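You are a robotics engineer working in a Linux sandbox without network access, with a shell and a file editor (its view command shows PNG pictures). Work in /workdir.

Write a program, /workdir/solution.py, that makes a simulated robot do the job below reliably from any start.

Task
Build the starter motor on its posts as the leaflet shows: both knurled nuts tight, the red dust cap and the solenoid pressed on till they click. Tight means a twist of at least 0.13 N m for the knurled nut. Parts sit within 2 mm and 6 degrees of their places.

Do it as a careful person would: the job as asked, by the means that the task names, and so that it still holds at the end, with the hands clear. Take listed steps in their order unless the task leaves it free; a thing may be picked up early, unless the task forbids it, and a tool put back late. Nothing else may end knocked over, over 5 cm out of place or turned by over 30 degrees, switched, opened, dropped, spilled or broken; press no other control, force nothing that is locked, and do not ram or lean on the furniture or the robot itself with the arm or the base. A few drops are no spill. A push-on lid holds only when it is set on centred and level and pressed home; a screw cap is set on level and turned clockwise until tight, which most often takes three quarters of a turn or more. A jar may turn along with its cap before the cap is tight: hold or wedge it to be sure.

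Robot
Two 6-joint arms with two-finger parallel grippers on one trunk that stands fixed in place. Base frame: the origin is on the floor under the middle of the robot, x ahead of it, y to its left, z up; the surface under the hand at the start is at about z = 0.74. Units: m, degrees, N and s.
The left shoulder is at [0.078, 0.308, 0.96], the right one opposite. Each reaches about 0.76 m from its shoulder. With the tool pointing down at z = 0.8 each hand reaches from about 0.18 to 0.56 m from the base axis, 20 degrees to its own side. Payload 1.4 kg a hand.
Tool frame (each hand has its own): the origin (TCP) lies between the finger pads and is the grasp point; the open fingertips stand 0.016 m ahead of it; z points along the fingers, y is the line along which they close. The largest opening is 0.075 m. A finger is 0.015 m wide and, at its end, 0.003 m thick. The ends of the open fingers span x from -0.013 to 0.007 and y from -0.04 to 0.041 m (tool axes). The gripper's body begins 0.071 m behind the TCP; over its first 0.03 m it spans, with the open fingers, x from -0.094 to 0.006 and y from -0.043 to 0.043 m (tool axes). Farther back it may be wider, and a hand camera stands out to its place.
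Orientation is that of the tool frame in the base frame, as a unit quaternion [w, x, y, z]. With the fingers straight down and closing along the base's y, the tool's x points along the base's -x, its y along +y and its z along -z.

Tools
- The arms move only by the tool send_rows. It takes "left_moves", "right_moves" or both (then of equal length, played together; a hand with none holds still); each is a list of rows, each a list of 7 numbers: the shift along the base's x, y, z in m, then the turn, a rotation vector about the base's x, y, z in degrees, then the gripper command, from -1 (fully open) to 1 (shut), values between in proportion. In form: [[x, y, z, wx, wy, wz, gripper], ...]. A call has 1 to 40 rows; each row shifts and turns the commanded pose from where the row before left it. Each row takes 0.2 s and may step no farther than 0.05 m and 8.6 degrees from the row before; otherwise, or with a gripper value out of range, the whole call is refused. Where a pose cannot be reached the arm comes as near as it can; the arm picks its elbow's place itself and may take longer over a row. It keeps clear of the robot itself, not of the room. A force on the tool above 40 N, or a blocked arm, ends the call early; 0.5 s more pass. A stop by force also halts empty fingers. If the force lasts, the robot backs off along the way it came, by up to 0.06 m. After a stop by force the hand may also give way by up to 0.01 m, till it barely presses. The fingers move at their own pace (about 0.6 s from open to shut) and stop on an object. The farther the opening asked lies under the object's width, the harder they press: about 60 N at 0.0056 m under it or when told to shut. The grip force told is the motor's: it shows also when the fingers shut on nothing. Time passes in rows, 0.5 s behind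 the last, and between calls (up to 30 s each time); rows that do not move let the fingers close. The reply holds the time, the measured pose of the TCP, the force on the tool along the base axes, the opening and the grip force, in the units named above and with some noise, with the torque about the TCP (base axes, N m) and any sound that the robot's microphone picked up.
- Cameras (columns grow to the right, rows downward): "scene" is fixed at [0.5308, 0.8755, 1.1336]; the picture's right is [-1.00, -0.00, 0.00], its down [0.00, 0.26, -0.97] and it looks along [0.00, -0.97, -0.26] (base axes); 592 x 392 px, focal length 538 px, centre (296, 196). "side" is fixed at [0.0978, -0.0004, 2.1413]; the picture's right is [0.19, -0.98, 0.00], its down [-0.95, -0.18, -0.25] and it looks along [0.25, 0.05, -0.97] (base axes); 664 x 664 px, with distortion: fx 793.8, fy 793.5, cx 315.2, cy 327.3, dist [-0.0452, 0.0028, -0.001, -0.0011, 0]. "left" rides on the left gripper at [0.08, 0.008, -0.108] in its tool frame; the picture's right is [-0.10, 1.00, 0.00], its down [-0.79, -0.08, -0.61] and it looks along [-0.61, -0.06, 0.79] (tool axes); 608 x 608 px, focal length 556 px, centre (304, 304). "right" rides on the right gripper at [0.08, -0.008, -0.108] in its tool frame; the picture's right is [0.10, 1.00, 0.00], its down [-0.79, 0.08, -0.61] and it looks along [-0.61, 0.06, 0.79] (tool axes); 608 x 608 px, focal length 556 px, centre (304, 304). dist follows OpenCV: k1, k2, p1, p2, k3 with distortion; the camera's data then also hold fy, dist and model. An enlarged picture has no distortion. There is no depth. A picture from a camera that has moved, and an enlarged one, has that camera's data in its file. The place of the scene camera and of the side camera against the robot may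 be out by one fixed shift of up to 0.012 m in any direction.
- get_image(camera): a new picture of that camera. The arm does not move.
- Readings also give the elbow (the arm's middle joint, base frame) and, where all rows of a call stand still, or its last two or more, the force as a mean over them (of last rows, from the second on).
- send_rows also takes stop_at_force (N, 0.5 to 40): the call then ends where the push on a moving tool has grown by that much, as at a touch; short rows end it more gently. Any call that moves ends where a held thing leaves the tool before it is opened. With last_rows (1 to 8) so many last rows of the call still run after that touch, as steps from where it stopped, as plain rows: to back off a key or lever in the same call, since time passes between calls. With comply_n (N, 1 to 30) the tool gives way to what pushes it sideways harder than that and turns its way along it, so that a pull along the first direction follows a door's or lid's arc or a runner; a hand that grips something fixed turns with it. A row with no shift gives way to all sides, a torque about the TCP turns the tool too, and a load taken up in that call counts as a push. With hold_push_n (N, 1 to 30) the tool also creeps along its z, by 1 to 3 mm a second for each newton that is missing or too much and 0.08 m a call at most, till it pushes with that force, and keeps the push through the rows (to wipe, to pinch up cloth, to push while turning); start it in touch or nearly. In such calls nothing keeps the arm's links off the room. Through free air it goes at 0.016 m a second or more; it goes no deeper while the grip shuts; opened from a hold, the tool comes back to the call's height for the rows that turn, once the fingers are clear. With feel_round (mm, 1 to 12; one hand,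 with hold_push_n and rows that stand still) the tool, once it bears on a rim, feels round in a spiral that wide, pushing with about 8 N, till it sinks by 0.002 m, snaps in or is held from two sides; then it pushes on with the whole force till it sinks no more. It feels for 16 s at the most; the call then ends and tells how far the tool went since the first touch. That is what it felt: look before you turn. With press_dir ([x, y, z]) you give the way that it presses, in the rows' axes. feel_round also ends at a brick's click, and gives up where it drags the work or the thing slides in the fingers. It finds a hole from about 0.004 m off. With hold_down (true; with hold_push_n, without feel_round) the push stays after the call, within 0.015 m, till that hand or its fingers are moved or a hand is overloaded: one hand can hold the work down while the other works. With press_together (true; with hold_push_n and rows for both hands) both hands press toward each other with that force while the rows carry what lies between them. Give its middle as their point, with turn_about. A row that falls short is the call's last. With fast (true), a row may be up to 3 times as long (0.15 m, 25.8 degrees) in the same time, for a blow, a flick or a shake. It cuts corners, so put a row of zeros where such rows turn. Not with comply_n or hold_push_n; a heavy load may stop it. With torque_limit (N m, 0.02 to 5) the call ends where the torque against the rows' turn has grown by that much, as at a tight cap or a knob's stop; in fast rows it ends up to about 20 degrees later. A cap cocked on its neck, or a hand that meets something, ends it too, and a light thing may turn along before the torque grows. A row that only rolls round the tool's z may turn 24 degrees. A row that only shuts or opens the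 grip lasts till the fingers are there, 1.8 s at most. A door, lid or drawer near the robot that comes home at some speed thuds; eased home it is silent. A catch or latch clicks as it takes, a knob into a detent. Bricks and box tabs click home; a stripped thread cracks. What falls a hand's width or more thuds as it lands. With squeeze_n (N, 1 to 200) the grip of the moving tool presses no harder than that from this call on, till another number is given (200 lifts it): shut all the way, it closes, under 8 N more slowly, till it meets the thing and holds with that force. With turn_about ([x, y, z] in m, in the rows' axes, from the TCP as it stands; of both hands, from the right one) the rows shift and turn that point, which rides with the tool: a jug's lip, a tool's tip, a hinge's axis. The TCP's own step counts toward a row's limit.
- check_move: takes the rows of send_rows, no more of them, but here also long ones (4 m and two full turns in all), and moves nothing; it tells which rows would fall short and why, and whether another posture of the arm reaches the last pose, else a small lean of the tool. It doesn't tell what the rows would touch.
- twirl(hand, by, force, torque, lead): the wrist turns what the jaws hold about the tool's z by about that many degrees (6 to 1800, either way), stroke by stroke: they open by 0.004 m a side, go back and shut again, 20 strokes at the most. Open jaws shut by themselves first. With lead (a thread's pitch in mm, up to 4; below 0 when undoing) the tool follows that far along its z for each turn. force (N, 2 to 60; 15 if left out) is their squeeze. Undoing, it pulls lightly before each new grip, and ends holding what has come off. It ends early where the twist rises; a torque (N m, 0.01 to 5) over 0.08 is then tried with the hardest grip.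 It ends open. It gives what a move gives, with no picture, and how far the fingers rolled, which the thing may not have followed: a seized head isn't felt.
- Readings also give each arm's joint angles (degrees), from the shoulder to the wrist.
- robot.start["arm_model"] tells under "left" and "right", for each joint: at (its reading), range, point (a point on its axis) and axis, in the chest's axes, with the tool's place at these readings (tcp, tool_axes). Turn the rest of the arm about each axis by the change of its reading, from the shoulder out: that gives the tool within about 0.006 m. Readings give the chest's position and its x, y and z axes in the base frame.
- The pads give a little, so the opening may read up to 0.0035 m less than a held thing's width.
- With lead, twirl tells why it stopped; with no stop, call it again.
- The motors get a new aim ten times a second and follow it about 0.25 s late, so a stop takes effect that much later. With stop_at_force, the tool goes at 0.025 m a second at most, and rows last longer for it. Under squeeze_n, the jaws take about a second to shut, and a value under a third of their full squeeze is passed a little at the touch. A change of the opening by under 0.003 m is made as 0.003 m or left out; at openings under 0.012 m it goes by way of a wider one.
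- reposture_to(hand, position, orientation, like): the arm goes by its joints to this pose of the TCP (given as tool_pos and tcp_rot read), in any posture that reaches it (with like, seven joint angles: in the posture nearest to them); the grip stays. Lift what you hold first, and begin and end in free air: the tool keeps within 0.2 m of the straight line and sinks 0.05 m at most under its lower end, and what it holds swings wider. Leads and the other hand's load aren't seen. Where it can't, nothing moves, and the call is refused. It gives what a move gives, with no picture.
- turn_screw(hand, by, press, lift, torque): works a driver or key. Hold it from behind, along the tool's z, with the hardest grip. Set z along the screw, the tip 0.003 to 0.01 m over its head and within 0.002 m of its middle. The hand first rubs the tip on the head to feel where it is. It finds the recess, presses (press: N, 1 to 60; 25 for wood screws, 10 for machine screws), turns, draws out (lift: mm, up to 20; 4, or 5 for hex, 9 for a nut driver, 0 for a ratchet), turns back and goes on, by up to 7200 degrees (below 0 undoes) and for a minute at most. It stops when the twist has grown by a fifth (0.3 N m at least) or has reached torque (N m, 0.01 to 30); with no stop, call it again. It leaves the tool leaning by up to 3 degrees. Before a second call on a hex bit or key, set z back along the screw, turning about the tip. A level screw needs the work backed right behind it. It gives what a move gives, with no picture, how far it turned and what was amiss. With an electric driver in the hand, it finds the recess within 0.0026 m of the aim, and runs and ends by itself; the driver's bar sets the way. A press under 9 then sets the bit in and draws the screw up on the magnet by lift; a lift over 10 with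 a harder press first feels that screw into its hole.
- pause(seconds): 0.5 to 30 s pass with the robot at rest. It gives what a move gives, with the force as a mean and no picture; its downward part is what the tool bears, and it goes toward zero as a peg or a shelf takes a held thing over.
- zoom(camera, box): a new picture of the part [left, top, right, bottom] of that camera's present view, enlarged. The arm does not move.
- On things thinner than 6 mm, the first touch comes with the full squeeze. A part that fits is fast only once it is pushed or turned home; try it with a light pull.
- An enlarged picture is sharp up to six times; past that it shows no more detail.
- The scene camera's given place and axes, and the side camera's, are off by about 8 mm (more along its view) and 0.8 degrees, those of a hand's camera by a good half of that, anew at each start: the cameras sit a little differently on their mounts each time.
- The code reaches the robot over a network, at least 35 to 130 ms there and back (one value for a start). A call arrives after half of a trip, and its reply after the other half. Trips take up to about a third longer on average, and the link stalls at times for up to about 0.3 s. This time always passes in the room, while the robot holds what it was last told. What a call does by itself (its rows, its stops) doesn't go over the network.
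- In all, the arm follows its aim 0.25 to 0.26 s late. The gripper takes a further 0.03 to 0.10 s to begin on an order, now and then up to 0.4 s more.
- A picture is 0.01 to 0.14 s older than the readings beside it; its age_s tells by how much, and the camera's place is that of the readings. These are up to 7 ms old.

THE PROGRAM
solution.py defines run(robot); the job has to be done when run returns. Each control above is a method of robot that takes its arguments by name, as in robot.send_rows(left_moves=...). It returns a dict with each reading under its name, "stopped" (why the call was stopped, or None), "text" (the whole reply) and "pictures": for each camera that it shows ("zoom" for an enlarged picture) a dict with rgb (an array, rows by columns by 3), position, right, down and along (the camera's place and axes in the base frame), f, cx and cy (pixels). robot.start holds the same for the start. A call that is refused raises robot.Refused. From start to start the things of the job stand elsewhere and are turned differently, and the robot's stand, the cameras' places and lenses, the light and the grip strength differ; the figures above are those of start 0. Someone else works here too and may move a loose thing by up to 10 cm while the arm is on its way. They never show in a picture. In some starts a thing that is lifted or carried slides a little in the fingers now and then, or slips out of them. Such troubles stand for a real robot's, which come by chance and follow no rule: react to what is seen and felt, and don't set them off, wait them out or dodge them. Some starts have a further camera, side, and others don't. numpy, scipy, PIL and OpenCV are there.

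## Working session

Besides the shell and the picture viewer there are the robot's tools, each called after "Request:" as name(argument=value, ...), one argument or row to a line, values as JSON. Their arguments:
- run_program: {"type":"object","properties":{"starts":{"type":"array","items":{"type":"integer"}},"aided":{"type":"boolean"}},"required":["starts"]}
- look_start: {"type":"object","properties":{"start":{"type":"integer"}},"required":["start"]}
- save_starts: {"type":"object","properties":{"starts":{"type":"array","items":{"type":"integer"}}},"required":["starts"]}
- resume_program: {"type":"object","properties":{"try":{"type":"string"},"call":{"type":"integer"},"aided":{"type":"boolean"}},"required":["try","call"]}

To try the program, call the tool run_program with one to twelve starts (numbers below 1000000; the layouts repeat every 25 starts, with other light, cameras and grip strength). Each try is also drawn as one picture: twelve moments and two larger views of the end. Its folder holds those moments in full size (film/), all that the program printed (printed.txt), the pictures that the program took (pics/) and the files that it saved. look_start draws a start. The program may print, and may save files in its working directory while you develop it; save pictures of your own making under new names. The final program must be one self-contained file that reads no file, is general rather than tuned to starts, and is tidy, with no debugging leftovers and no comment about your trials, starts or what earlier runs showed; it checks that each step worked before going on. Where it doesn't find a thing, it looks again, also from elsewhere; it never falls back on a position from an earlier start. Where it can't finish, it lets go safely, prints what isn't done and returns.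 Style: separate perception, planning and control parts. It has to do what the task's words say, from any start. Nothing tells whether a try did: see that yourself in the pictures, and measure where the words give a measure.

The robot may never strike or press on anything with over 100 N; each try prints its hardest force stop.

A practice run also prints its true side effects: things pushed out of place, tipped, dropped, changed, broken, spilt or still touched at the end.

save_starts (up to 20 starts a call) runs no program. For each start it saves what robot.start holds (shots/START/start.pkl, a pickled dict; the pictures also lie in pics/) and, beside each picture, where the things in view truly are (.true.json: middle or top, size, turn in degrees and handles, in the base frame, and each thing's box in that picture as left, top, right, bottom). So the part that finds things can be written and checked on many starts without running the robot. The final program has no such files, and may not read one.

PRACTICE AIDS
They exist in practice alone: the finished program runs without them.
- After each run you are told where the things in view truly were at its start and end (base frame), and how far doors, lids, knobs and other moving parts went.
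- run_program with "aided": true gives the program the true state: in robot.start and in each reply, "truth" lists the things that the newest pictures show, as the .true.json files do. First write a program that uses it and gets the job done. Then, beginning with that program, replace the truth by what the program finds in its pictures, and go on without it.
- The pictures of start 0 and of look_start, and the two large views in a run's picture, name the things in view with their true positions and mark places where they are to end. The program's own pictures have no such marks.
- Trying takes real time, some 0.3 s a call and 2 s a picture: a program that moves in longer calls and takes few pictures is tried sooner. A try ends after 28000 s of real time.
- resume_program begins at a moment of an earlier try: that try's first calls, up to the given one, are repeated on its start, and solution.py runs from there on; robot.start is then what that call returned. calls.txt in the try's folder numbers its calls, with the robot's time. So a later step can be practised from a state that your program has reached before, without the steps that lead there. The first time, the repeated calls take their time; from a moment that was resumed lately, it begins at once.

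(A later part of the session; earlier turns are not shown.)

```bash
cd /workdir; cat src/l_survey.py src/ee_colours.py
```

```text
from k_sight import *

CELL, MAP_STEP = 2.5 * MM, 2 * MM
LEAST_CREDIT = 0.3
# Parts are looked for in this order. Those of one tier may look alike, and compete for what is seen.
TIERS = ([FRAME, RING, BRUSH_PLATE, ARMATURE, CAP, SOLENOID], [BRACKET, COVER, PINION], [*HOLDERS, CARRIER, PLUNGER, FORK],
         [NUT, PLANET, SPRING])


def seen_from_above(views, paints, level, yaw):
    """A grid of points on a level, and for each the share of views that show one of some paints there, or nan."""
    xs, ys = np.meshgrid(np.arange(0.05, 0.85, MAP_STEP), np.arange(-0.55, 0.55, MAP_STEP), indexing="ij")
    points = np.dstack([xs, ys, 0 * xs + level]) @ turn(EZ, yaw).T
    shown = [look_up(open_map(view, []), view, points) for view in views]
    found = sum(free * look_up(paint_map(view, paint), view, points) for view, free in zip(views, shown) for paint in paints)
    return points, found / np.where(sum(shown) > 0, sum(shown), np.nan)


def find_board(views, level, yaw=0.0):
    """The middle of the board: where its outline takes in the most blue and the least of anything else."""
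    points, blue = seen_from_above(views, ["board"], level, yaw)
    size = np.round(BOARD_HALF[::-1] / MAP_STEP).astype(int) * 2 + 1
    cover = cv2.blur(np.nan_to_num(blue - 0.35), tuple(size.tolist()), borderType=cv2.BORDER_CONSTANT)
    return points[np.unravel_index(cv2.GaussianBlur(cover, (0, 0), 1).argmax(), cover.shape)][:2]


def find_table(views, world):
    """The corners of the stretch of the table on which parts can lie: from its near edge to the leaflet's foot."""
    points, ground = seen_from_above(views, ["board", "wood"], world.board_top - BOARD_THICKNESS, 0.0)
    edge = points[np.nan_to_num(ground - 0.3).sum(1).cumsum().argmin(), 0, 0]
    return np.array([(min(edge, world.board[0] - BOARD_HALF[0]) - 0.01, -0.5), (world.board[0] + 0.3, 0.53)])


def find_leaflet(views, world):
    """The pose of the leaflet, which leans on its stand behind the board."""
    foot = pose(world.bench[:3, :3], [*world.board, world.board_top - BOARD_THICKNESS])
    shifts = np.array(list(itertools.product(np.arange(0.15, 0.36, 0.007), np.arange(-0.15, 0.15, 0.007), [0])))
    a, b, _, d = LEAFLET.solids[0].top
    across, up = (grid.ravel() for grid in np.meshgrid(np.linspace(-0.14, 1.14, 20), np.linspace(-0.15, 0.9, 12)))
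    points = apply(foot, a + np.outer(across, b - a) + np.outer(up, d - a) + shifts[:, None])
    signs = np.where((across > 0) & (across < 1) & (up > 0), 1, -1)
    votes = sum(look_up(open_map(view, world.motor()), view, points)
                * (look_up(cv2.dilate(paint_map(view, "white"), np.ones((5, 5), np.uint8)), view, points) - 0.5) @ signs for view in views)
    start = shifted(foot, foot[:3, :3] @ shifts[votes.argmax()])
    return fit_pose(LEAFLET, start, views, stiffness((10, 10, 1), (0.2, 1.5, 3)), world.motor(), 8, np.zeros(3)).T


class Evidence:
    """How far some views agree that each cell of a space above the table holds the paints of a kind."""

    def __init__(self, kind, views, masks, area, table):
        self.corner = np.r_[area[0], table - 3 * CELL]
        self.size = np.r_[(area[1] - area[0]) / CELL, (2 * kind.shape.radius + BOARD_THICKNESS) / CELL + 6].astype(int)
        sums = np.zeros((*self.size[::-1], 2), np.float32)
        for view, mask in zip(views, masks):
            paints = functools.reduce(np.maximum, [paint_map(view, paint) for paint in set(kind.shape.paints)])
            image = cv2.blur(np.dstack([np.minimum(paints, mask), mask]), (2, 2), anchor=(0, 0))
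            lens = np.array([[view.f, 0, view.centre[0] - SHRINK], [0, view.f, view.centre[1] - SHRINK], [0, 0, SHRINK]])
            projection = lens @ inv(view.camera)[:3] @ pose(np.eye(3) * CELL, self.corner)
            for k, layer in enumerate(sums):
                layer += cv2.warpPerspective(image, np.c_[projection[:, :2], projection[:, 2:] @ [k, 1]], tuple(self.size[:2].tolist()),
                                             flags=cv2.WARP_INVERSE_MAP | cv2.INTER_NEAREST)
        self.cells = (sums[..., 0] / (sums[..., 1] + 150)).T

    def at(self, points):
        x, y, z = np.moveaxis(((points - self.corner) / CELL + 0.5).astype(int).clip(0, self.size - 1), -1, 0)
        return self.cells[x, y, z]

    def spots(self, stride):
        """Places on the table over which there is something."""
        found = cv2.dilate((self.cells[:, :, 3:].max(2) > 0.5).astype(np.uint8), np.ones((3, 3), np.uint8))
        return np.argwhere(found[::stride, ::stride]) * stride * CELL + self.corner[:2]


def attitudes(kind):
    """The ways in which a part can rest on level ground, but for turns that hardly show."""
    turns = range(0, kind.period, 15) if kind in (FORK, BRACKET) else [0]
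    ways = [turn(EZ, a) @ turn(EY, tilt) for tilt in ([0] if kind.flips or kind in HOLDERS else [0, 180]) for a in turns]
    if kind.lying_tilt:
        ways += [turn(EZ, a) @ turn(EY, kind.lying_tilt) for a in range(0, 180 if kind.flips else 360, 20)]
    return ways


def rest_height(world, shape, R, spots):
    """The height of a shape's middle when it is let down, turned by R, on each of some spots."""
    points = (np.vstack(shape.hulls()) - shape.middle) @ R.T
    points = points[points[:, 2] < points[:, 2].min() + BOARD_THICKNESS + MM]
    points = points[np.argsort(points[:, 2])[::len(points) // 40 + 1]]
    return (world.ground(spots[:, None] + points[:, :2], -1.5 * MM) - points[:, 2]).max(1)


def resting_places(world, kind, spots):
    """Attitudes of a part, each with those spots where it could rest so: level, or leaning off the board's edge."""
    local = (spots - world.board) @ world.bench[:2, :2]
    for R in attitudes(kind):
        yield R, spots
        for axis, side in itertools.product((0, 1), (-1, 1)):
            outward, beyond = world.bench[:3, axis] * side, local[:, axis] * side - BOARD_HALF[axis]
            near = (beyond > -4 * MM) & (beyond < kind.shape.radius) & (np.abs(local[:, 1 - axis]) < BOARD_HALF[1 - axis] + 10 * MM)
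            if near.any() and kind not in HOLDERS and (abs(R[2, 2]) > 0.9 or abs(R[:, 2] @ outward) > 0.3):
                yield from ((turn(cross(EZ, outward), tilt) @ R, spots[near]) for tilt in (13, 26))


def likely_places(world, kind, evidence, places, ways=5):
    """Poses at which a part would fill the evidence: a few ways of lying at each of a few places."""
    shape, found = kind.shape, []
    inside, outside = shape.bulk(count=50) - shape.middle, shape.bulk(3.0, 6.0, 50) - shape.middle
    spots = evidence.spots(1 + (shape.radius > 30 * MM))
    for sheet, T in world.fixtures:
        x, y, _ = apply(inv(T), np.c_[spots, spots[:, 0]]).T
        spots = spots[(sheet is not LEAFLET) | (x < 0) | (np.abs(y) > 0.215)]
    for R, spots in resting_places(world, kind, spots):
        middles = np.c_[spots, rest_height(world, shape, R, spots)]
        middles = middles[evidence.at(middles[:, None] + inside[:8] @ R.T).mean(1) > 0.3]
        merits = evidence.at(middles[:, None] + inside @ R.T).mean(1) - 0.85 * evidence.at(middles[:, None] + outside @ R.T).mean(1)
        for _ in range(places if len(middles) else 0):
            k = merits.argmax()
            found.append((merits[k], middles[k], pose(R, middles[k] - R @ shape.middle)))
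            merits[np.linalg.norm(middles - middles[k], axis=1) < shape.radius] = -1
    found.sort(key=lambda entry: -entry[0])
    groups = []
    while found and found[0][0] > 0.08 and len(groups) < places:
        best, middle, _ = found[0]
        here = [T for merit, at, T in found if np.linalg.norm(at - middle) < shape.radius and merit > 0.6 * best - 0.03]
        found = [entry for entry in found if np.linalg.norm(entry[1] - middle) >= shape.radius]
        groups.append((best, here[:ways]))
    return groups


def best_views(shape, T, views, masks, count=3):
    """Those views that show the most of a shape, from different sides."""
    points, middle = apply(T, shape.bulk(count=50)), apply(T, shape.middle)
    shares = np.array([look_up(mask, view, points).mean() for view, mask in zip(views, masks)])
    merits = shares ** 2 / np.sqrt([view.pixel_size(middle) for view in views])
    lines = np.array([unit(view.eye - middle) for view in views])
    chosen = []
    while len(chosen) < count and shares[merits.argmax()] > 0.3 and merits.max() > 0:
        chosen.append(merits.argmax())
        merits *= np.clip(0.5 + np.linalg.norm(lines - lines[chosen[-1]], axis=1), 0, 1)
        merits[chosen[-1]] = 0
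    return [views[k] for k in chosen]


def other_ways(kind, T):
    """Poses that differ from one only in ways that hardly show: turned about the axis, or end for end."""
    over = pose(turn(EX, 180), EZ * kind.height)
    turns = spins(np.arange(0, kind.period, 12)) if kind.period and kind not in (FORK, BRACKET) else np.eye(4)[None]
    return T @ (np.concatenate([turns, over @ turns]) if kind in (FRAME, NUT, CAP, RING) else turns)


def refined(kind, fit, views, occluders, prior):
    """The best fit of a part among the ways in which it may lie where it was found, and the credit for that."""
    ways = other_ways(kind, fit.T)
    if len(ways) > 2:
        merits = [fit_pose(kind.shape, T, views, prior, occluders, 0.5, most=250).score + paint_share(kind, T, views, occluders)
                  for T in ways]
        ways = ways[np.argsort(merits)[-3:]]
    fits = [fit_pose(kind.shape, T, views, prior, occluders, 1.5) for T in ways]
    credits = [credit_for(kind, fit, views, occluders) for fit in fits]
    return fits[np.argmax(credits)], max(credits)


def credit_for(kind, fit, views, occluders):
    """How well both the edges and the colours of some views bear out a part at a fitted pose."""
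    paints = np.average([paint_share(kind, T, [view], occluders) for view, T in zip(views, fit.seen_at)], weights=fit.counts + 1e-6)
    return fit.score * min(paints / 0.7, 1) * min(fit.count / 60, 1)


def grounded(world, kind, T):
    """A fitted pose made level and set on the ground, where it is nearly so."""
    middle, axis = apply(T, kind.shape.middle), T[:3, 2]
    tilt = min((0, kind.lying_tilt, 180), key=lambda tilt: abs(tilt - angle_between(axis, EZ)))
    if abs(tilt - angle_between(axis, EZ)) < 3 + 0.04 / kind.shape.radius:
        T = turned_about(T, aligning(axis, turn(EZ, yaw_of(axis)) @ turn(EY, tilt)[:, 2]), middle)
    drop = middle[2] - rest_height(world, kind.shape, T[:3, :3], middle[None, :2])[0]
    return shifted(T, -EZ * drop * (abs(drop) < 4 * MM))


def candidates(world, kind, count, views, masks, area):
    """The likeliest things of a kind that some views show in an area, each with its credit as its score."""
    evidence = Evidence(kind, views, masks, area, world.board_top - BOARD_THICKNESS)
    occluders, prior, things = world.bodies(), stiffness((5, 5, 1.5), (7, 7, 15)), []
    for merit, poses in likely_places(world, kind, evidence, count + 3):
        near = best_views(kind.shape, poses[0], views, masks)
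        if near and sum(thing.score > 0.55 for thing in things) < count + (kind not in TIERS[0]):
            fits = [fit_pose(kind.shape, T, near, prior, occluders, 3.5, most=200) for T in poses]
            fit = max(fits, key=lambda fit: credit_for(kind, fit, near, occluders))
            credit = credit_for(kind, fit, near, occluders)
            if credit > 0.7 * LEAST_CREDIT:
                fit, credit = refined(kind, fit, near, occluders, prior)
                things.append(Thing(kind, grounded(world, kind, fit.T), credit))
            note("candidate", kind=kind.name, merit=round(merit, 2), credit=round(credit, 2), at=apply(fit.T, kind.shape.middle) / MM, fit=fit)
    return things


def overlap(a, b):
    """The larger share of either of two bodies that lies within the other's hull."""
    return max((p[0].hull_distance(apply(inv(p[1]) @ q[1], q[0].bulk(count=50))) < -MM).mean() for p, q in ((a, b), (b, a)))


def find_things(world, wanted, views, area):
    """Adds to the world those of some kinds of things that the views show in an area. Returns the kinds not found."""
    wanted = list(wanted)
    for tier in TIERS:
        known = [body for body in world.bodies() if body[0] is not LEAFLET]
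        masks = [open_map(view, known) for view in views] if set(tier) & set(wanted) else None
        found = [thing for kind in tier if kind in wanted for thing in candidates(world, kind, wanted.count(kind), views, masks, area)]
        for thing in sorted(found, key=lambda thing: -thing.score):
            if thing.kind in wanted and thing.score > LEAST_CREDIT and all(overlap(thing.body, rival.body) < 0.3 for rival in world.loose):
                wanted.remove(thing.kind)
                world.loose.append(thing)
    return wanted
from e_fitting import *

# For each paint its tint (log red and log blue against green), how far that spreads, and the range of its log
# brightness, all as a camera shows them once its balance has been set by the board.
PAINTS = {"board": (-0.165, 0.2, 0.04, -0.6, 0.35), "wood": (0.167, -0.2, 0.04, -0.6, 0.4),
          "white": (0.04, 0.02, 0.07, -0.25, 1), "steel": (0.035, 0.05, 0.1, -0.6, 1), "dark": (0.02, 0.07, 0.13, -1.7, 0),
          "black": (0, 0.1, 0.13, -3, -0.9), "brass": (0.15, -0.44, 0.11, -1.1, 1), "gold": (0.27, -0.68, 0.16, -1.2, 1),
          "copper": (0.6, -0.43, 0.17, -1.5, 1), "brown": (0.75, -0.28, 0.13, -1.3, 1), "blue": (-0.46, 0.62, 0.15, -1.6, 1),
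          "red": (1.15, 0, 0.25, -1.7, 1)}
SHRINK = 2


def tints(view):
    """Log red and log blue against green, and log brightness, of the shrunk picture."""
    image = cv2.resize(view.rgb, None, fx=1 / SHRINK, fy=1 / SHRINK, interpolation=cv2.INTER_AREA)
    r, g, b = np.log(image.astype(np.float32) + 12).transpose(2, 0, 1)
    return np.dstack([r - g, b - g, (r + g + b) / 3])


def balance_of(views):
    """The colour cast and brightness of a camera, from pictures that show much of the board."""
    pixels = np.vstack([tints(view)[::2, ::2].reshape(-1, 3) for view in views])
    pixels = pixels[pixels[:, 2] > np.percentile(pixels[:, 2], 90) - 0.8]
    return np.median(pixels[pixels[:, 1] - pixels[:, 0] > 0.22], 0) - np.float32([*PAINTS["board"][:2], 0])


def likeness(view, paint):
    """How much each pixel of the shrunk picture is like a paint, from 0 to 1."""
    if "tints" not in view.store:
        view.store["tints"] = tints(view) - view.balance
    red, blue, spread, darkest, brightest = PAINTS[paint]
    r, b, light = view.store["tints"].transpose(2, 0, 1)
    return np.exp(-0.5 * (((r - red) ** 2 + (b - blue) ** 2) / spread ** 2 + ((light - light.clip(darkest, brightest)) / 0.15) ** 2))


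def paint_map(view, paint):
    """How surely each pixel of the shrunk picture shows a paint rather than the ground or something else."""
    if paint not in view.store:
        mine = likeness(view, paint)
        ground = sum(likeness(view, name) for name in ("board", "wood") if name != paint)
        view.store[paint] = (mine / (mine + 3 * ground + 0.08) * 255).astype(np.uint8)
    return view.store[paint]


def open_map(view, bodies):
    """Which pixels of the shrunk picture are not taken up by some bodies."""
    mask = np.full(tuple(view.size[::-1] // SHRINK), 255, np.uint8)
    for shape, T in [*bodies, *view.hands]:
        for points in shape.hulls():
            points = apply(T, points)
            points = points[(points - view.eye) @ view.camera[:3, 2] > 0.01]
            if len(points) > 2:
                cv2.fillConvexPoly(mask, cv2.convexHull((view.project(points) / SHRINK).clip(-9000, 9000).astype(np.int32)), 0)
    return cv2.erode(mask, np.ones((3, 3), np.uint8))


def look_up(image, view, points):
    """The values (0 to 1) of a shrunk map at some points; 0 outside the picture."""
    pixels = (view.project(points.reshape(-1, 3)) / SHRINK).clip(-1, view.size // SHRINK).astype(int) + 1
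    return np.pad(image, 1)[pixels[:, 1], pixels[:, 0]].reshape(points.shape[:-1]) / 255


def paint_share(kind, T, views, occluders):
    """How much of what the views would show of a part at a pose has that part's paints."""
    shape, seen = kind.shape, []
    for view in views:
        back = inv(T)
        eye = apply(back, view.eye)
        depth, solid = shape.cast(eye, shape.bulk())
        met = np.isfinite(depth)
        local = eye + (shape.bulk()[met] - eye) * depth[met, None]
        paints = np.array(shape.paints)[solid[met]]
        if kind is FRAME:
            paints[LABEL.covers(local)] = "white"
        points = apply(T, local)
        shown = view.shows(view.project(points)) & ~hidden(view.eye, points, [*occluders, *view.hands])
        seen += [look_up(paint_map(view, paint), view, points[shown & (paints == paint)]) for paint in set(paints[shown].tolist())]
    return np.concatenate(seen).mean() if seen else 0.0
```

```bash
cd /workdir; cat src/a_geometry.py src/c_solids.py src/d_parts.py
```

```text
import copy
import functools
import itertools
import math

import cv2
import numpy as np
from scipy.spatial.transform import Rotation

from devnote import note

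MM = 1e-3
EX, EY, EZ = np.eye(3)


def unit(v):
    v = np.asarray(v, float)
    return v / max(np.linalg.norm(v), 1e-12)


def cross(a, b):
    return np.array([a[1] * b[2] - a[2] * b[1], a[2] * b[0] - a[0] * b[2], a[0] * b[1] - a[1] * b[0]])


def rot(vector):
    """Rotation matrix of a rotation vector in radians."""
    return cv2.Rodrigues(np.asarray(vector, float))[0]


def turn(axis, degrees):
    return rot(unit(axis) * math.radians(degrees))


def rotvec(R):
    return Rotation.from_matrix(R).as_rotvec()


def pose(R=None, p=(0, 0, 0)):
    T = np.eye(4)
    if R is not None:
        T[:3, :3] = R
    T[:3, 3] = p
    return T


def inv(T):
    return pose(T[:3, :3].T, -T[:3, :3].T @ T[:3, 3])


def apply(T, points):
    return np.asarray(points) @ T[:3, :3].T + T[:3, 3]


def shifted(T, by):
    return pose(T[:3, :3], T[:3, 3] + by)


def turned_about(T, R, point):
    return pose(R @ T[:3, :3], point + R @ (T[:3, 3] - point))


def angle_between(a, b):
    return math.degrees(math.atan2(np.linalg.norm(cross(a, b)), np.dot(a, b)))


def aligning(a, b):
    """The smallest rotation that takes direction a to direction b."""
    axis = cross(a, b)
    if np.linalg.norm(axis) < 1e-9:
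        axis = cross(a, EX if abs(unit(a)[0]) < 0.9 else EY)
    return turn(axis, angle_between(a, b))


def frame_from(z, x):
    z = unit(z)
    y = unit(cross(z, x))
    return np.column_stack([cross(y, z), y, z])


def gap(A, B):
    """Distance (m) and angle (degrees) between two poses."""
    return np.linalg.norm(A[:3, 3] - B[:3, 3]), math.degrees(np.linalg.norm(rotvec(A[:3, :3] @ B[:3, :3].T)))


def blend(A, B, s):
    R = rot(s * rotvec(B[:3, :3] @ A[:3, :3].T)) @ A[:3, :3]
    return pose(R, A[:3, 3] + s * (B[:3, 3] - A[:3, 3]))


def heading(degrees):
    return np.array([math.cos(math.radians(degrees)), math.sin(math.radians(degrees)), 0.0])


def yaw_of(v):
    return math.degrees(math.atan2(v[1], v[0]))


def wrap(degrees, period=360.0):
    return (degrees + period / 2) % period - period / 2


def upright(T, point):
    """The pose stood straight up about one of its own points."""
    return turned_about(T, aligning(T[:3, 2], EZ), apply(T, point))
from a_geometry import *
from scipy.spatial import ConvexHull

SKIN = 0.06 * MM
PATCH_POINTS = 24


class Tube:
    """A cylinder along z, in mm. Bevels: outer bottom, outer top, inner bottom, inner top.

    notch is the (heading, half angle) of a sector that shows no edges; rough is how uneven the wall is."""

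    def __init__(self, r, z0, z1, paint, bore=0.0, bevels=(), at=(0.0, 0.0), rough=0.0, notch=(0, 0), outline=True):
        self.r, self.z0, self.z1, self.bore = r * MM, z0 * MM, z1 * MM, bore * MM
        self.bevels = [b * MM for b in (tuple(bevels) + (0.0,) * 4)[:4]]
        self.at, self.paint, self.rough, self.outline = np.array(at) * MM, paint, rough * MM, outline
        self.notch = notch

    def placed(self, T):
        """A copy at an upright pose."""
        other = copy.copy(self)
        other.at, other.z0, other.z1 = apply(T, [*self.at, 0])[:2], self.z0 + T[2, 3], self.z1 + T[2, 3]
        other.notch = self.notch[0] + yaw_of(T[:3, 0]), self.notch[1]
        return other

    def profile(self):
        low, high, low_in, high_in = self.bevels
        r, bore, z0, z1 = self.r, self.bore, self.z0, self.z1
        corners = np.array([(bore + low_in, z0), (r - low, z0), (r, z0 + low), (r, z1 - high), (r - high, z1),
                            (bore + high_in, z1), (bore, z1 - high_in), (bore, z0 + low_in)])
        return corners[np.linalg.norm(corners - np.roll(corners, 1, 0), axis=1) > 1e-9]

    def edges(self):
        corners = self.profile()
        for before, (r, z), after in zip(np.roll(corners, 1, 0), corners, np.roll(corners, -1, 0)):
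            if r > 0:
                count = int(np.clip(4 * math.sqrt(r / MM), 7, 22)) * 4
                a = (np.arange(count) + 0.5) * 2 * np.pi / count
                a = a[np.abs(wrap(np.degrees(a) - self.notch[0])) >= self.notch[1]]
                out = np.stack([np.cos(a), np.sin(a), 0 * a], 1)
                faces = [out * d[1] - EZ * d[0] for d in (unit((r, z) - before), unit(after - (r, z)))]
                rough = self.rough if r > (self.r + self.bore) / 2 else 0.0
                yield out * r + [*self.at, z], np.cross(EZ, out), *faces, rough

    def cores(self):
        low, high, low_in, high_in = self.bevels
        hole = self.bore + SKIN if self.bore else 0.0
        ends, inner = max(low, high), max(low_in, high_in)
        yield (*self.at, self.r - SKIN, hole, self.z0 + max(low, low_in) + SKIN, self.z1 - max(high, high_in) - SKIN)
        if ends or inner:
            yield (*self.at, self.r - ends - SKIN, hole + inner, self.z0 + SKIN, self.z1 - SKIN)

    def surface(self):
        corners = self.profile()
        for a, b in zip(corners, np.roll(corners, -1, 0)):
            for r, z in np.linspace(a, b, int(np.linalg.norm(b - a) / (4 * MM)) + 1, endpoint=False):
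                if r > 0 and np.linalg.norm(b - a) > 1.5 * MM:
                    t = np.linspace(0, 2 * np.pi, int(r / (0.65 * MM)) + 4, endpoint=False)
                    yield np.stack([r * np.cos(t), r * np.sin(t), z + 0 * t], 1) + [*self.at, 0]


class Block:
    """A convex solid between two matching outlines, in mm."""

    def __init__(self, bottom, top, paint, outline=True):
        self.bottom, self.top = np.array(bottom, float) * MM, np.array(top, float) * MM
        self.paint, self.outline = paint, outline
        self.planes = np.unique(ConvexHull(np.vstack([self.bottom, self.top])).equations.round(7), axis=0)

    def placed(self, T):
        return Block(apply(T, self.bottom) / MM, apply(T, self.top) / MM, self.paint, self.outline)

    def lines(self):
        yield from zip(self.bottom, np.roll(self.bottom, -1, 0))
        yield from zip(self.top, np.roll(self.top, -1, 0))
        yield from zip(self.bottom, self.top)

    def edges(self):
        for a, b in self.lines():
            length = np.linalg.norm(b - a)
            count = int(np.clip(length / (1.6 * MM), 1, 10 + length / (8 * MM)))
            points = a + np.outer((np.arange(count) + 0.5) / count, b - a)
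            faces = self.planes[np.argsort(-(self.planes[:, :3] @ (a + b) / 2 + self.planes[:, 3]))[:2], :3]
            yield points, *(np.tile(v, (count, 1)) for v in (unit(b - a), *faces)), 0.0

    def surface(self):
        for a, b in self.lines():
            yield np.linspace(a, b, int(np.linalg.norm(b - a) / (5 * MM)) + 2)
        if len(self.top) == 4:
            a, b, c, d = self.top
            rows, columns = (int(np.linalg.norm(v) / (8 * MM)) + 2 for v in (d - a, b - a))
            yield np.linspace(np.linspace(a, d, rows), np.linspace(b, c, rows), columns)[1:-1, 1:-1].reshape(-1, 3)


class Label:
    """A sticker round the side of a tube, in mm and degrees. It has edges but no bulk."""

    outline = True

    def __init__(self, r, z0, z1, middle, half):
        self.r, self.z0, self.z1, self.middle, self.half = r * MM, z0 * MM, z1 * MM, middle, half

    def placed(self, T):
        return Label(self.r / MM, (self.z0 + T[2, 3]) / MM, (self.z1 + T[2, 3]) / MM, self.middle + yaw_of(T[:3, 0]), self.half)

    def edges(self):
        out = np.array([heading(self.middle + a) for a in np.linspace(-self.half, self.half, 40)])
        for z in (self.z0, self.z1):
            yield out * self.r + EZ * z, np.cross(EZ, out), out, out, 0.0
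        for end in (out[0], out[-1]):
            faces = np.tile(end, (16, 1))
            yield faces * self.r + np.outer(np.linspace(self.z0, self.z1, 16), EZ), 0 * faces + EZ, faces, faces, 0.0

    def surface(self):
        return ()

    def covers(self, points):
        x, y, z = points.T
        return ((np.hypot(x, y) > self.r - MM) & (z > self.z0) & (z < self.z1)
                & (np.abs(wrap(np.degrees(np.arctan2(y, x)) - self.middle)) < self.half))


def prism(outline, z0, z1, paint, **options):
    return Block([(x, y, z0) for x, y in outline], [(x, y, z1) for x, y in outline], paint, **options)


def box(x0, x1, y0, y1, z0, z1, paint, yaw=0.0, **options):
    corners = np.array([(x0, y0), (x1, y0), (x1, y1), (x0, y1)]) @ turn(EZ, yaw)[:2, :2].T
    return prism(corners, z0, z1, paint, **options)


class Shape:
    """A rigid body of tubes and blocks, less a slot: its edges as a camera sees them, ray hits, distances."""

    def __init__(self, solids, slot=None):
        self.solids, self.slot = solids, slot and Shape([slot])
        tubes = [s for s in solids if isinstance(s, Tube)]
        blocks = [s for s in solids if isinstance(s, Block)]
        self.walls = [s for s in tubes if s.outline]
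        self.cores = np.array([c for s in tubes for c in s.cores()]).reshape(-1, 6)
        most = max([len(s.planes) for s in blocks], default=1)
        self.planes = np.array([np.resize(s.planes, (most, 4)) for s in blocks]).reshape(-1, most, 4)
        self.paints = [s.paint for s in tubes for _ in s.cores()] + [s.paint for s in blocks]
        self.skin = np.vstack([p for s in solids for p in s.surface()])
        self.middle = (self.skin.min(0) + self.skin.max(0)) / 2
        self.radius = np.linalg.norm(self.skin - self.middle, axis=1).max() + MM
        self.girth = np.hypot(self.skin[:, 0], self.skin[:, 1]).max()
        self.ends = self.skin[:, 2].min(), self.skin[:, 2].max()

    @functools.lru_cache(64)
    def patches(self):
        """The outer surface in patches of equal count, the middlemost point of each first, and their radii."""
        groups = [self.skin[np.abs(self.distance(self.skin)) < 0.5 * MM]]
        while len(groups[0]) > PATCH_POINTS:
            groups = [half for g in groups for half in np.array_split(g[np.argsort(g[:, np.ptp(g, axis=0).argmax()])], 2)]
        points = np.array([np.resize(g[np.argsort(np.linalg.norm(g - g.mean(0), axis=1))], (PATCH_POINTS, 3)) for g in groups])
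        return points, np.linalg.norm(points - points[:, :1], axis=2).max(1)

    @functools.lru_cache(64)
    def hulls(self):
        """For each solid the corners of its convex hull."""
        clouds = [np.vstack(list(s.surface())) for s in self.solids if not isinstance(s, Label)]
        return [cloud[ConvexHull(cloud).vertices] for cloud in clouds]

    @functools.lru_cache(64)
    def bulk(self, nearest=-np.inf, farthest=0.0, count=200):
        """Points spread evenly through the shape, or through a layer between two distances (mm) from it."""
        room = (farthest + 1) * MM
        points = np.random.default_rng(0).uniform(self.skin.min(0) - room, self.skin.max(0) + room, (8000, 3))
        distance = self.distance(points) / MM
        return points[(distance > nearest) & (distance < farthest)][:count]

    def hull_distance(self, points):
        """Distance from the cylinder about z that just holds the shape."""
        z = points[..., 2]
        across, along = np.hypot(points[..., 0], points[..., 1]) - self.girth, np.maximum(self.ends[0] - z, z - self.ends[1])
        return np.hypot(np.maximum(across, 0), np.maximum(along, 0)) + np.minimum(np.maximum(across, along), 0)

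    @functools.lru_cache(64)
    def edges(self):
        """Rows of point, tangent, the normals of the two faces, and roughness."""
        rows = np.vstack([np.c_[p, t, m, n, np.full(len(p), rough)]
                          for s in self.solids if s.outline for p, t, m, n, rough in s.edges()])

        def beside(out, back):
            return [self.distance(rows[:, :3] + (out * rows[:, a:a + 3] + back * rows[:, b:b + 3]) * MM) for a, b in ((6, 9), (9, 6))]

        free = np.maximum(*beside(0.25, -0.1)) > SKIN
        seam = ((np.array(beside(0.4, -0.2)) < 0) & (np.array(beside(0.4, 0.2)) > 0.1 * MM)).any(0)
        return rows[free & ~seam & (self.distance(rows[:, :3]) < 0.5 * MM)]

    def limbs(self, eye):
        for s in self.walls:
            offset = eye[:2] - s.at
            far = math.hypot(*offset)
            if far > s.r * 1.05:
                z0, z1 = s.z0 + s.bevels[0], s.z1 - s.bevels[1]
                count = int(np.clip((z1 - z0) / (1.5 * MM), 1, 10 + (z1 - z0) / (6 * MM)))
                rows = np.zeros((2, count, 5))
                for k, side in enumerate((-1, 1)):
                    a = math.atan2(offset[1], offset[0]) + side * math.acos(s.r / far)
                    rows[k, :, :2] = s.at + s.r * np.array([math.cos(a), math.sin(a)])
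                rows[:, :, 2] = z0 + (np.arange(count) + 0.5) / count * (z1 - z0)
                rows[:, :, 3] = s.rough / 2
                yield rows.reshape(-1, 5)

    def outline(self, eye, most=600):
        """Edge points that are in view from eye: points, tangents, roughness, and whether each is a contour."""
        rows = self.edges()
        ray = eye - rows[:, :3]
        facing = [(ray * rows[:, k:k + 3]).sum(1) > 0 for k in (6, 9)]
        keep = facing[0] | facing[1]
        limbs = np.vstack([np.zeros((0, 5)), *self.limbs(eye)])
        points = np.vstack([rows[keep, :3], limbs[:, :3]])
        tangents = np.vstack([rows[keep, 3:6], np.tile(EZ, (len(limbs), 1))])
        rough = np.r_[rows[keep, 12], limbs[:, 3]]
        contour = np.r_[(facing[0] ^ facing[1])[keep], np.ones(len(limbs), bool)]
        pick = np.arange(len(points))
        if len(pick) > 2 * most:
            pick = np.linspace(0, len(pick) - 1, 2 * most).astype(int)
        pick = pick[np.isinf(self.cast(eye, points[pick])[0])]
        return points[pick], tangents[pick], rough[pick], contour[pick]

    def cast(self, eye, points):
        """Where (0 to 1, or inf) the rays from eye to the points first enter the shape, and which solid they hit."""
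        ray = points - eye
        ray = np.where(np.abs(ray) < 1e-9, 1e-9, ray)
        entries = []
        if len(self.cores):
            cx, cy, r, bore, z0, z1 = self.cores.T
            ox, oy = eye[0] - cx, eye[1] - cy
            a = (ray[:, 0] ** 2 + ray[:, 1] ** 2)[:, None]
            mid = -(ray[:, :1] * ox + ray[:, 1:2] * oy) / a
            miss = ox * ox + oy * oy - a * mid * mid
            outer, inner = (np.sqrt(np.maximum(v * v - miss, 0) / a) for v in (r, bore))
            ta, tb = (z0 - eye[2]) / ray[:, 2:], (z1 - eye[2]) / ray[:, 2:]
            enter = np.maximum(np.maximum(np.minimum(ta, tb), mid - outer), 0)
            leave = np.minimum(np.minimum(np.maximum(ta, tb), mid + outer), 1)
            enter = np.where(np.abs(enter - mid) < inner, mid + inner, enter)
            entries.append(np.where(enter < leave, enter, np.inf))
        if len(self.planes):
            rate = np.einsum("nk,bpk->nbp", ray, self.planes[..., :3]) + 1e-15
            t = -(self.planes[..., :3] @ eye + self.planes[..., 3] + SKIN) / rate
            enter = np.maximum(np.where(rate < 0, t, 0).max(2), 0)
            leave = np.minimum(np.where(rate > 0, t, 1).min(2), 1)
            entries.append(np.where(enter < leave, enter, np.inf))
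        entries = np.hstack(entries)
        if self.slot:
            rows, solids = np.nonzero(np.isfinite(entries))
            cut_away = self.slot.distance(eye + ray[rows] * entries[rows, solids, None]) < 0
            entries[rows[cut_away], solids[cut_away]] = np.inf
        return entries.min(1), entries.argmin(1)

    def distance(self, points):
        """Signed distance of the points from the surface, never too large."""
        nearest = np.full(len(points), np.inf)
        if len(self.cores):
            cx, cy, r, bore, z0, z1 = self.cores.T
            rho = np.hypot(points[:, :1] - cx, points[:, 1:2] - cy)
            across = np.maximum(rho - r, np.where(bore > 0, bore - rho, -1))
            along = np.maximum(z0 - points[:, 2:], points[:, 2:] - z1)
            outside = np.hypot(np.maximum(across, 0), np.maximum(along, 0))
            nearest = (outside + np.minimum(np.maximum(across, along), 0)).min(1) - SKIN
        if len(self.planes):
            heights = points @ self.planes[..., :3].reshape(-1, 3).T + self.planes[..., 3].ravel()
            nearest = np.minimum(nearest, heights.reshape(len(points), *self.planes.shape[:2]).max(2).min(1))
        return np.maximum(nearest, -self.slot.distance(points)) if self.slot else nearest


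def hidden(eye, points, bodies):
    """Which points lie behind any of the bodies, each a (shape, pose)."""
    mask = np.zeros(len(points), bool)
    ray = points - eye
    length = np.linalg.norm(ray, axis=1)
    for shape, T in bodies:
        middle = apply(T, shape.middle) - eye
        along = np.clip(ray @ middle / length ** 2, 0, 1)
        near = ~mask & (np.linalg.norm(ray * along[:, None] - middle, axis=1) < shape.radius)
        if near.any():
            back = inv(T)
            mask[near] = np.isfinite(shape.cast(apply(back, eye), apply(back, points[near]))[0])
    return mask
from c_solids import *
from collections import namedtuple

BOARD_THICKNESS = 12 * MM
BOARD_HALF = np.array([0.15, 0.275])
STUD, SEAT, PIN_CIRCLE = 38.0, -58.0, 13.7
FULL_OPENING = 75 * MM
FINGER_SECTIONS = np.array([(16, 5.4, -5.45, 2.7), (5.5, 5.6, -14.9, 4.35), (-14.5, 7.4, -28.9, 6.55),
                            (-36, 7.4, -51.4, 15.6), (-51.5, 7.4, -77.4, 22), (-71, 7.4, -96, 25)])


def finger_shape(side):
    """A finger in the tool frame, its pad at y = 0. Each section gives z, front x, back x and thickness."""
    outlines = [[(front, 0, z), (front, side * thick, z), (back, side * thick, z), (back, 0, z)]
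                for z, front, back, thick in FINGER_SECTIONS]
    return Shape([Block(a, b, "black") for a, b in zip(outlines, outlines[1:])])


FINGERS = {side: finger_shape(side) for side in (-1, 1)}
GRIPPER_BODY = Shape([box(-95, 7, -46, 46, -91, -67, "black"), box(-93, -73, -16, 16, -112, -91, "black"),
                      Tube(29, -195, -91, "black", at=(-44, 0))])
CAMERA_BODY = Shape([box(-20, 76, -12, 12, -131, -119, "black"),
                     Block(*([(x, y, z) for x, z in ((89, -105), (104, -120), (85, -139), (70, -124))]
                             for y in (-22, 22)), "black")])


def gripper_bodies(tool, width):
    return [(FINGERS[side], tool @ pose(p=EY * side * width / 2)) for side in (-1, 1)] + [(GRIPPER_BODY, tool)]


def housing_shape():
    """The housing on its posts. Its frame is the bench frame: z up from the board along the motor's axis."""
    slot, seat_slot, seat = (-90, 27), (90, 45), (0, SEAT)
    solids = [Tube(32, 53, 63, "steel", 26.25, (0.4, 0.5, 0, 1.2), notch=slot),
              Tube(32, 43, 53, "steel", 19.75, (0.5, 0.4), notch=slot),
              Tube(26.25, 43, 54, "steel", 18.55, (0, 0, 0, 1.2), notch=slot),
              Tube(22.4, 7.6, 43, "steel", 18.55, (1,)), Tube(18.55, 7.6, 11, "steel", 5.5),
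              Tube(23, 54, 63, "steel", 11.35, (0.4, 0.4, 0, 1.2), at=seat, notch=seat_slot),
              Tube(23, 43, 54, "steel", 5.6, (0.5, 0.4), at=seat, notch=seat_slot),
              Tube(9.9, 0, 43, "black", at=(0, -64))]
    for k in (-1, 1):
        post = (k * 53, 0)
        solids += [Tube(2.9, 54, 170, "steel", bevels=(0, 1), at=(k * STUD, 0)), Tube(9.9, 0, 43, "black", at=post),
                   Tube(10.95, 43, 54, "steel", 5.4, (0.4, 0.4), at=post),
                   Tube(5, 43, 56, "steel", bevels=(0, 1), at=post),
                   box(k * 30, k * 46, -9.05, 9.05, 43, 54, "steel"), box(k * 6.6, k * 15.5, -41, -28, 43, 62.7, "steel")]
    return Shape(solids, slot=SLOT)


SLOT = box(-6.55, 6.55, -56, -16, 45, 63.5, "steel")
HOUSING = housing_shape()

# A place to grip: its width and extent along the part's axis (mm), where its middle lies in the tool's x and y
# (mm), and the turns about the part's axis at which it exists (None: all round).
Hold = namedtuple("Hold", "width z0 z1 at turns", defaults=((0, 0), None))


class Kind:
    """A kind of part. period is the turn after which it looks the same (0: any); flips: the same upside down."""

    def __init__(self, name, solids, holds, grams, period=0, flips=False, squeeze=40, stands=True, lying_tilt=90):
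        self.name, self.shape, self.holds = name, Shape(solids), holds
        self.grams, self.period, self.flips, self.squeeze = grams, period, flips, squeeze
        self.stands, self.lying_tilt = stands, lying_tilt
        self.height = self.shape.skin[:, 2].max()


def fork_solids():
    solids = [box(-12, 31.5, -4, 4, 0, 4.3, "white"), box(-0.25, 7.3, -6.1, 6.1, 4.3, 16, "white"),
              prism([(-11.8, 8.2), (-11.8, -8.2), (-15.7, -3.65), (-15.7, 3.65)], 0, 4.3, "white")]
    for k in (-1, 1):
        solids += [prism([(-31.5, k * 15.1), (-19.5, k * 15.1), (-22.7, k * 11.6), (-31.5, k * 11.6)], 0, 4.3, "white"),
                   prism([(-19.5, k * 15.1), (-11.8, k * 8.2), (-15.7, k * 3.65), (-22.7, k * 11.6)], 0, 4.3, "white")]
    return solids


def walls(width, z0, z1, radius):
    return [Hold(width, z0, z1, (0, k * radius)) for k in (-1, 1)]


QUARTERS, THIRDS = (0, 90, 180, 270), (0, 120, 240)
PINION = Kind("pinion drive", [Tube(13, 0, 14, "dark", 5.3, rough=1.2), Tube(18, 14, 34, "brass", 5.3, (0.4, 0.4)),
                               Tube(11, 34, 42, "dark", 5.25, (0, 0.3, 0, 1.5))],
              [Hold(22, 34, 42), Hold(36, 14, 34)], 180)
FORK = Kind("shift fork", fork_solids(),
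            [Hold(7.55, 4.3, 16, (0, -3.5), (90,)), Hold(7.55, 4.3, 16, (0, 3.5), (270,)),
             Hold(12.2, 4.3, 16, (3.5, 0), (0,)), Hold(12.2, 4.3, 16, (-3.5, 0), (180,))], 5, period=360,
            lying_tilt=0)
RING = Kind("ring gear", [Tube(26, 0, 3.2, "blue", 5.3, (1.2, 0, 0, 1.5)), Tube(26, 3.2, 20, "blue", 22.2, (0, 0.4, 0, 1)),
                          Tube(22.2, 3.2, 16, "blue", 21.4, rough=0.5)], [Hold(52, 1.5, 20), *walls(3.8, 5, 20, 24.1)], 55)
CARRIER = Kind("planet carrier", [Tube(5, 0, 56, "steel", bevels=(1,)), Tube(18.7, 56, 59, "steel", bevels=(0.3, 0.3))]
               + [Tube(2.2, 59, 67, "steel", bevels=(0, 0.6), at=heading(a)[:2] * PIN_CIRCLE) for a in THIRDS],
               [Hold(37.4, 56, 59), Hold(10, 1, 56)], 50, period=120, stands=False, lying_tilt=76)
PLANET = Kind("planet gear", [Tube(8.5, 0, 8, "dark", 2.68, rough=0.4)], [Hold(16, 0, 8)], 10, flips=True, squeeze=25)
COVER = Kind("gear cover plate", [Tube(22, 0, 3, "brass", 5.5, (1,)), Tube(26, 3, 5, "brass", 5.5, (0.3, 0.3)),
                                  Tube(10, 5, 13, "brass", 5.5, (0, 0.3, 0, 1.5))], [Hold(20, 5, 13)], 80,
             lying_tilt=0)
ARMATURE = Kind("armature", [Tube(5.3, 0, 9, "dark", rough=0.5), Tube(5, 9, 24.5, "steel"),
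                             Tube(18.7, 24.5, 32, "copper", rough=0.5), Tube(21.2, 32, 64, "dark", rough=0.4),
                             Tube(18.7, 64, 71, "copper", rough=0.5), Tube(12.3, 71, 87, "copper", rough=0.3),
                             Tube(4, 87, 102, "steel", bevels=(0, 1.2))],
                [Hold(24.6, 71, 87), Hold(42.4, 32, 64), Hold(8, 87, 101)], 480, squeeze=60, stands=False)
LABEL = Label(30.1, 31.3, 51.6, 180, 50)
FRAME = Kind("field frame", [Tube(30, 0, 80, "black", 26.36, (0.4, 0.4, 1.2, 1.2)),
                             Tube(26.36, 14, 66, "black", 22.2, (0, 0, 1.2, 1.2)), LABEL],
             [Hold(60, 0, 80), *walls(3.64, 66, 80, 28.2)], 460, period=360, squeeze=60)
BRUSH_PLATE = Kind("brush plate", [Tube(26, 0, 3, "brown", 13.2, (1,)), Tube(30, 3, 5.3, "brown", 13.2, (0.3, 0.3))]
                   + [box(14.6, 23.6, -5, 5, 5.3, 14, "gold", yaw=a) for a in QUARTERS]
                   + [box(12.8, 14.6, -3.7, 3.7, 7.5, 13, "black", yaw=a) for a in QUARTERS],
                   [Hold(47.2, 5.3, 14, turns=QUARTERS), Hold(60, 3, 5.3)], 30, period=90, lying_tilt=0)
BRACKET = Kind("end bracket", [Tube(30, 0, 10, "steel", 26.5, (0.4, 0.3)), Tube(30, 10, 14, "steel", 4.26, (0.3, 0.4)),
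                               Tube(10, 14, 24, "steel", 4.26, (0, 0.4))]
               + [Tube(8, 7, 14, "steel", 3.4, (0.3, 0.3), at=(k * STUD, 0), notch=(90 + 90 * k, 40)) for k in (-1, 1)]
               + [box(k * 28, k * 33, -6.5, 6.5, 7, 14, "steel") for k in (-1, 1)],
               [Hold(20, 14, 24), Hold(60, 0, 14)], 90, period=180, lying_tilt=0)
CAP = Kind("dust cap", [Tube(13, 0, 9.5, "red", 10, (0.3, 0.2)), Tube(13, 9.5, 12, "red", 0, (0.2, 1))],
           [Hold(26, 0, 11)], 5, squeeze=20)
NUT = Kind("knurled nut", [Tube(6.8, 0, 1.2, "gold", 3.3, (0, 0, 1.1)), Tube(8.85, 1.2, 12, "gold", 3.2, rough=0.25)],
           [Hold(18, 1, 12)], 15, squeeze=25)
PLUNGER = Kind("solenoid plunger", [Tube(11, 0, 34, "steel", bevels=(0.5, 1.3)), Tube(4, 34, 45, "steel", bevels=(0, 1.2))],
               [Hold(22, 0, 33), Hold(8, 34, 44)], 60)
SPRING = Kind("return spring", [Tube(6.2, 0, 20.6, "dark", 5, rough=0.3)], [Hold(12.6, 0, 20.6)], 5, flips=True, squeeze=15)
SOLENOID = Kind("solenoid", [Tube(21, 0, 48, "brass", 11.3, (0.4, 0.4, 2)), Tube(20, 48, 62, "black", 0, (0, 1.8))]
                + [prism([heading(a)[:2] * 6.8 + (k * 10, 0) for a in range(0, 360, 60)], 62, 65.5, "copper") for k in (-1, 1)]
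                + [Tube(3.3, 65.5, 73, "copper", at=(k * 10, 0)) for k in (-1, 1)], [Hold(42, 0, 48)], 300, period=180, squeeze=60)
HOLDERS = [Kind("holder", [Tube(13.7, 0, height, "white", 5.5, (0, 0.5, 0, 0.8))], [], 0, lying_tilt=0)
           for height in (41.5, 21.5)]
LEAFLET = Shape([Block(*([(x + dx, y, z) for x, y, z in ((0, -210, 2), (0, 210, 2), (149, 210, 259), (149, -210, 259))]
                         for dx in (4, 0)), "white")])
KINDS = (PINION, FORK, RING, CARRIER, PLANET, COVER, ARMATURE, FRAME, BRUSH_PLATE, BRACKET, CAP, NUT, PLUNGER, SPRING,
         SOLENOID)

# A tight spot on a part's way down: the height of its foot there, the height on the part that meets the spot, the
# play (all mm), and whether the spot belongs to the step's base rather than to the housing.
Gate = namedtuple("Gate", "height lead play on_base", defaults=(False,))
# A step of the leaflet. seat: x, y, z (mm) and turn of the part in the bench frame. slide: how far above its seat
# the part is guided well enough to be let go. base: an earlier part, with play of its own, that this one goes onto.
# tilts: how the tool may lean against the part's axis.
ANY_TILT = -180, 180
Step = namedtuple("Step", "kind seat gates slide base tilts", defaults=(None, ANY_TILT))
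STEPS = [Step(PINION, (0, 0, 11, 0), [Gate(40, 14, 1.7)], 22),
         Step(FORK, (0, -27.3, 46, -90), [Gate(58.7, 4, 0.9)], 8),
         Step(RING, (0, 0, 54, 0), [Gate(63, 0, 2.0)], 4),
         Step(CARRIER, (0, 0, 3, 0), [Gate(57.2, 0, 2.2)], 36),
         *[Step(PLANET, (*heading(a)[:2] * PIN_CIRCLE, 62, 0), [Gate(74, 0, 1.5, True), Gate(70, 0, 0.9, True)], 10, CARRIER,
                (-45, -10)) for a in THIRDS],
         Step(COVER, (0, 0, 71, 0), [Gate(74, 0, 1.8)], 0),
         Step(ARMATURE, (0, 0, 62, 0), [Gate(84, 0, 1.6)], 0),
         Step(FRAME, (0, 0, 63, 0), [Gate(170, 0, 4), Gate(112, 14, 2.2, True), Gate(76, 0, 1.5)], 4, ARMATURE),
         Step(BRUSH_PLATE, (0, 0, 140, 45), [Gate(170, 0, 4), Gate(149, 0, 1.0, True)], 0, ARMATURE),
         Step(BRACKET, (0, 0, 145, 0), [Gate(163, 7, 1.3)], 4),
         Step(CAP, (0, 0, 160, 0), [Gate(169, 0, 1.0)], 0),
         *[Step(NUT, (k * STUD, 0, 159, 0), [Gate(170, 0, 1.2)], 0) for k in (1, -1)],
         Step(PLUNGER, (0, SEAT, 54, 0), [Gate(63, 0, 1.7)], 3),
         Step(SPRING, (0, SEAT, 88.7, 0), [Gate(99.7, 0, 1.9, True)], 4, PLUNGER),
         Step(SOLENOID, (0, SEAT, 63, 0), [Gate(110, 0, 4, True), Gate(88, 0, 2.5, True)], 0, PLUNGER)]


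def seat_pose(step):
    return pose(turn(EZ, step.seat[3]), np.array(step.seat[:3]) * MM)
```

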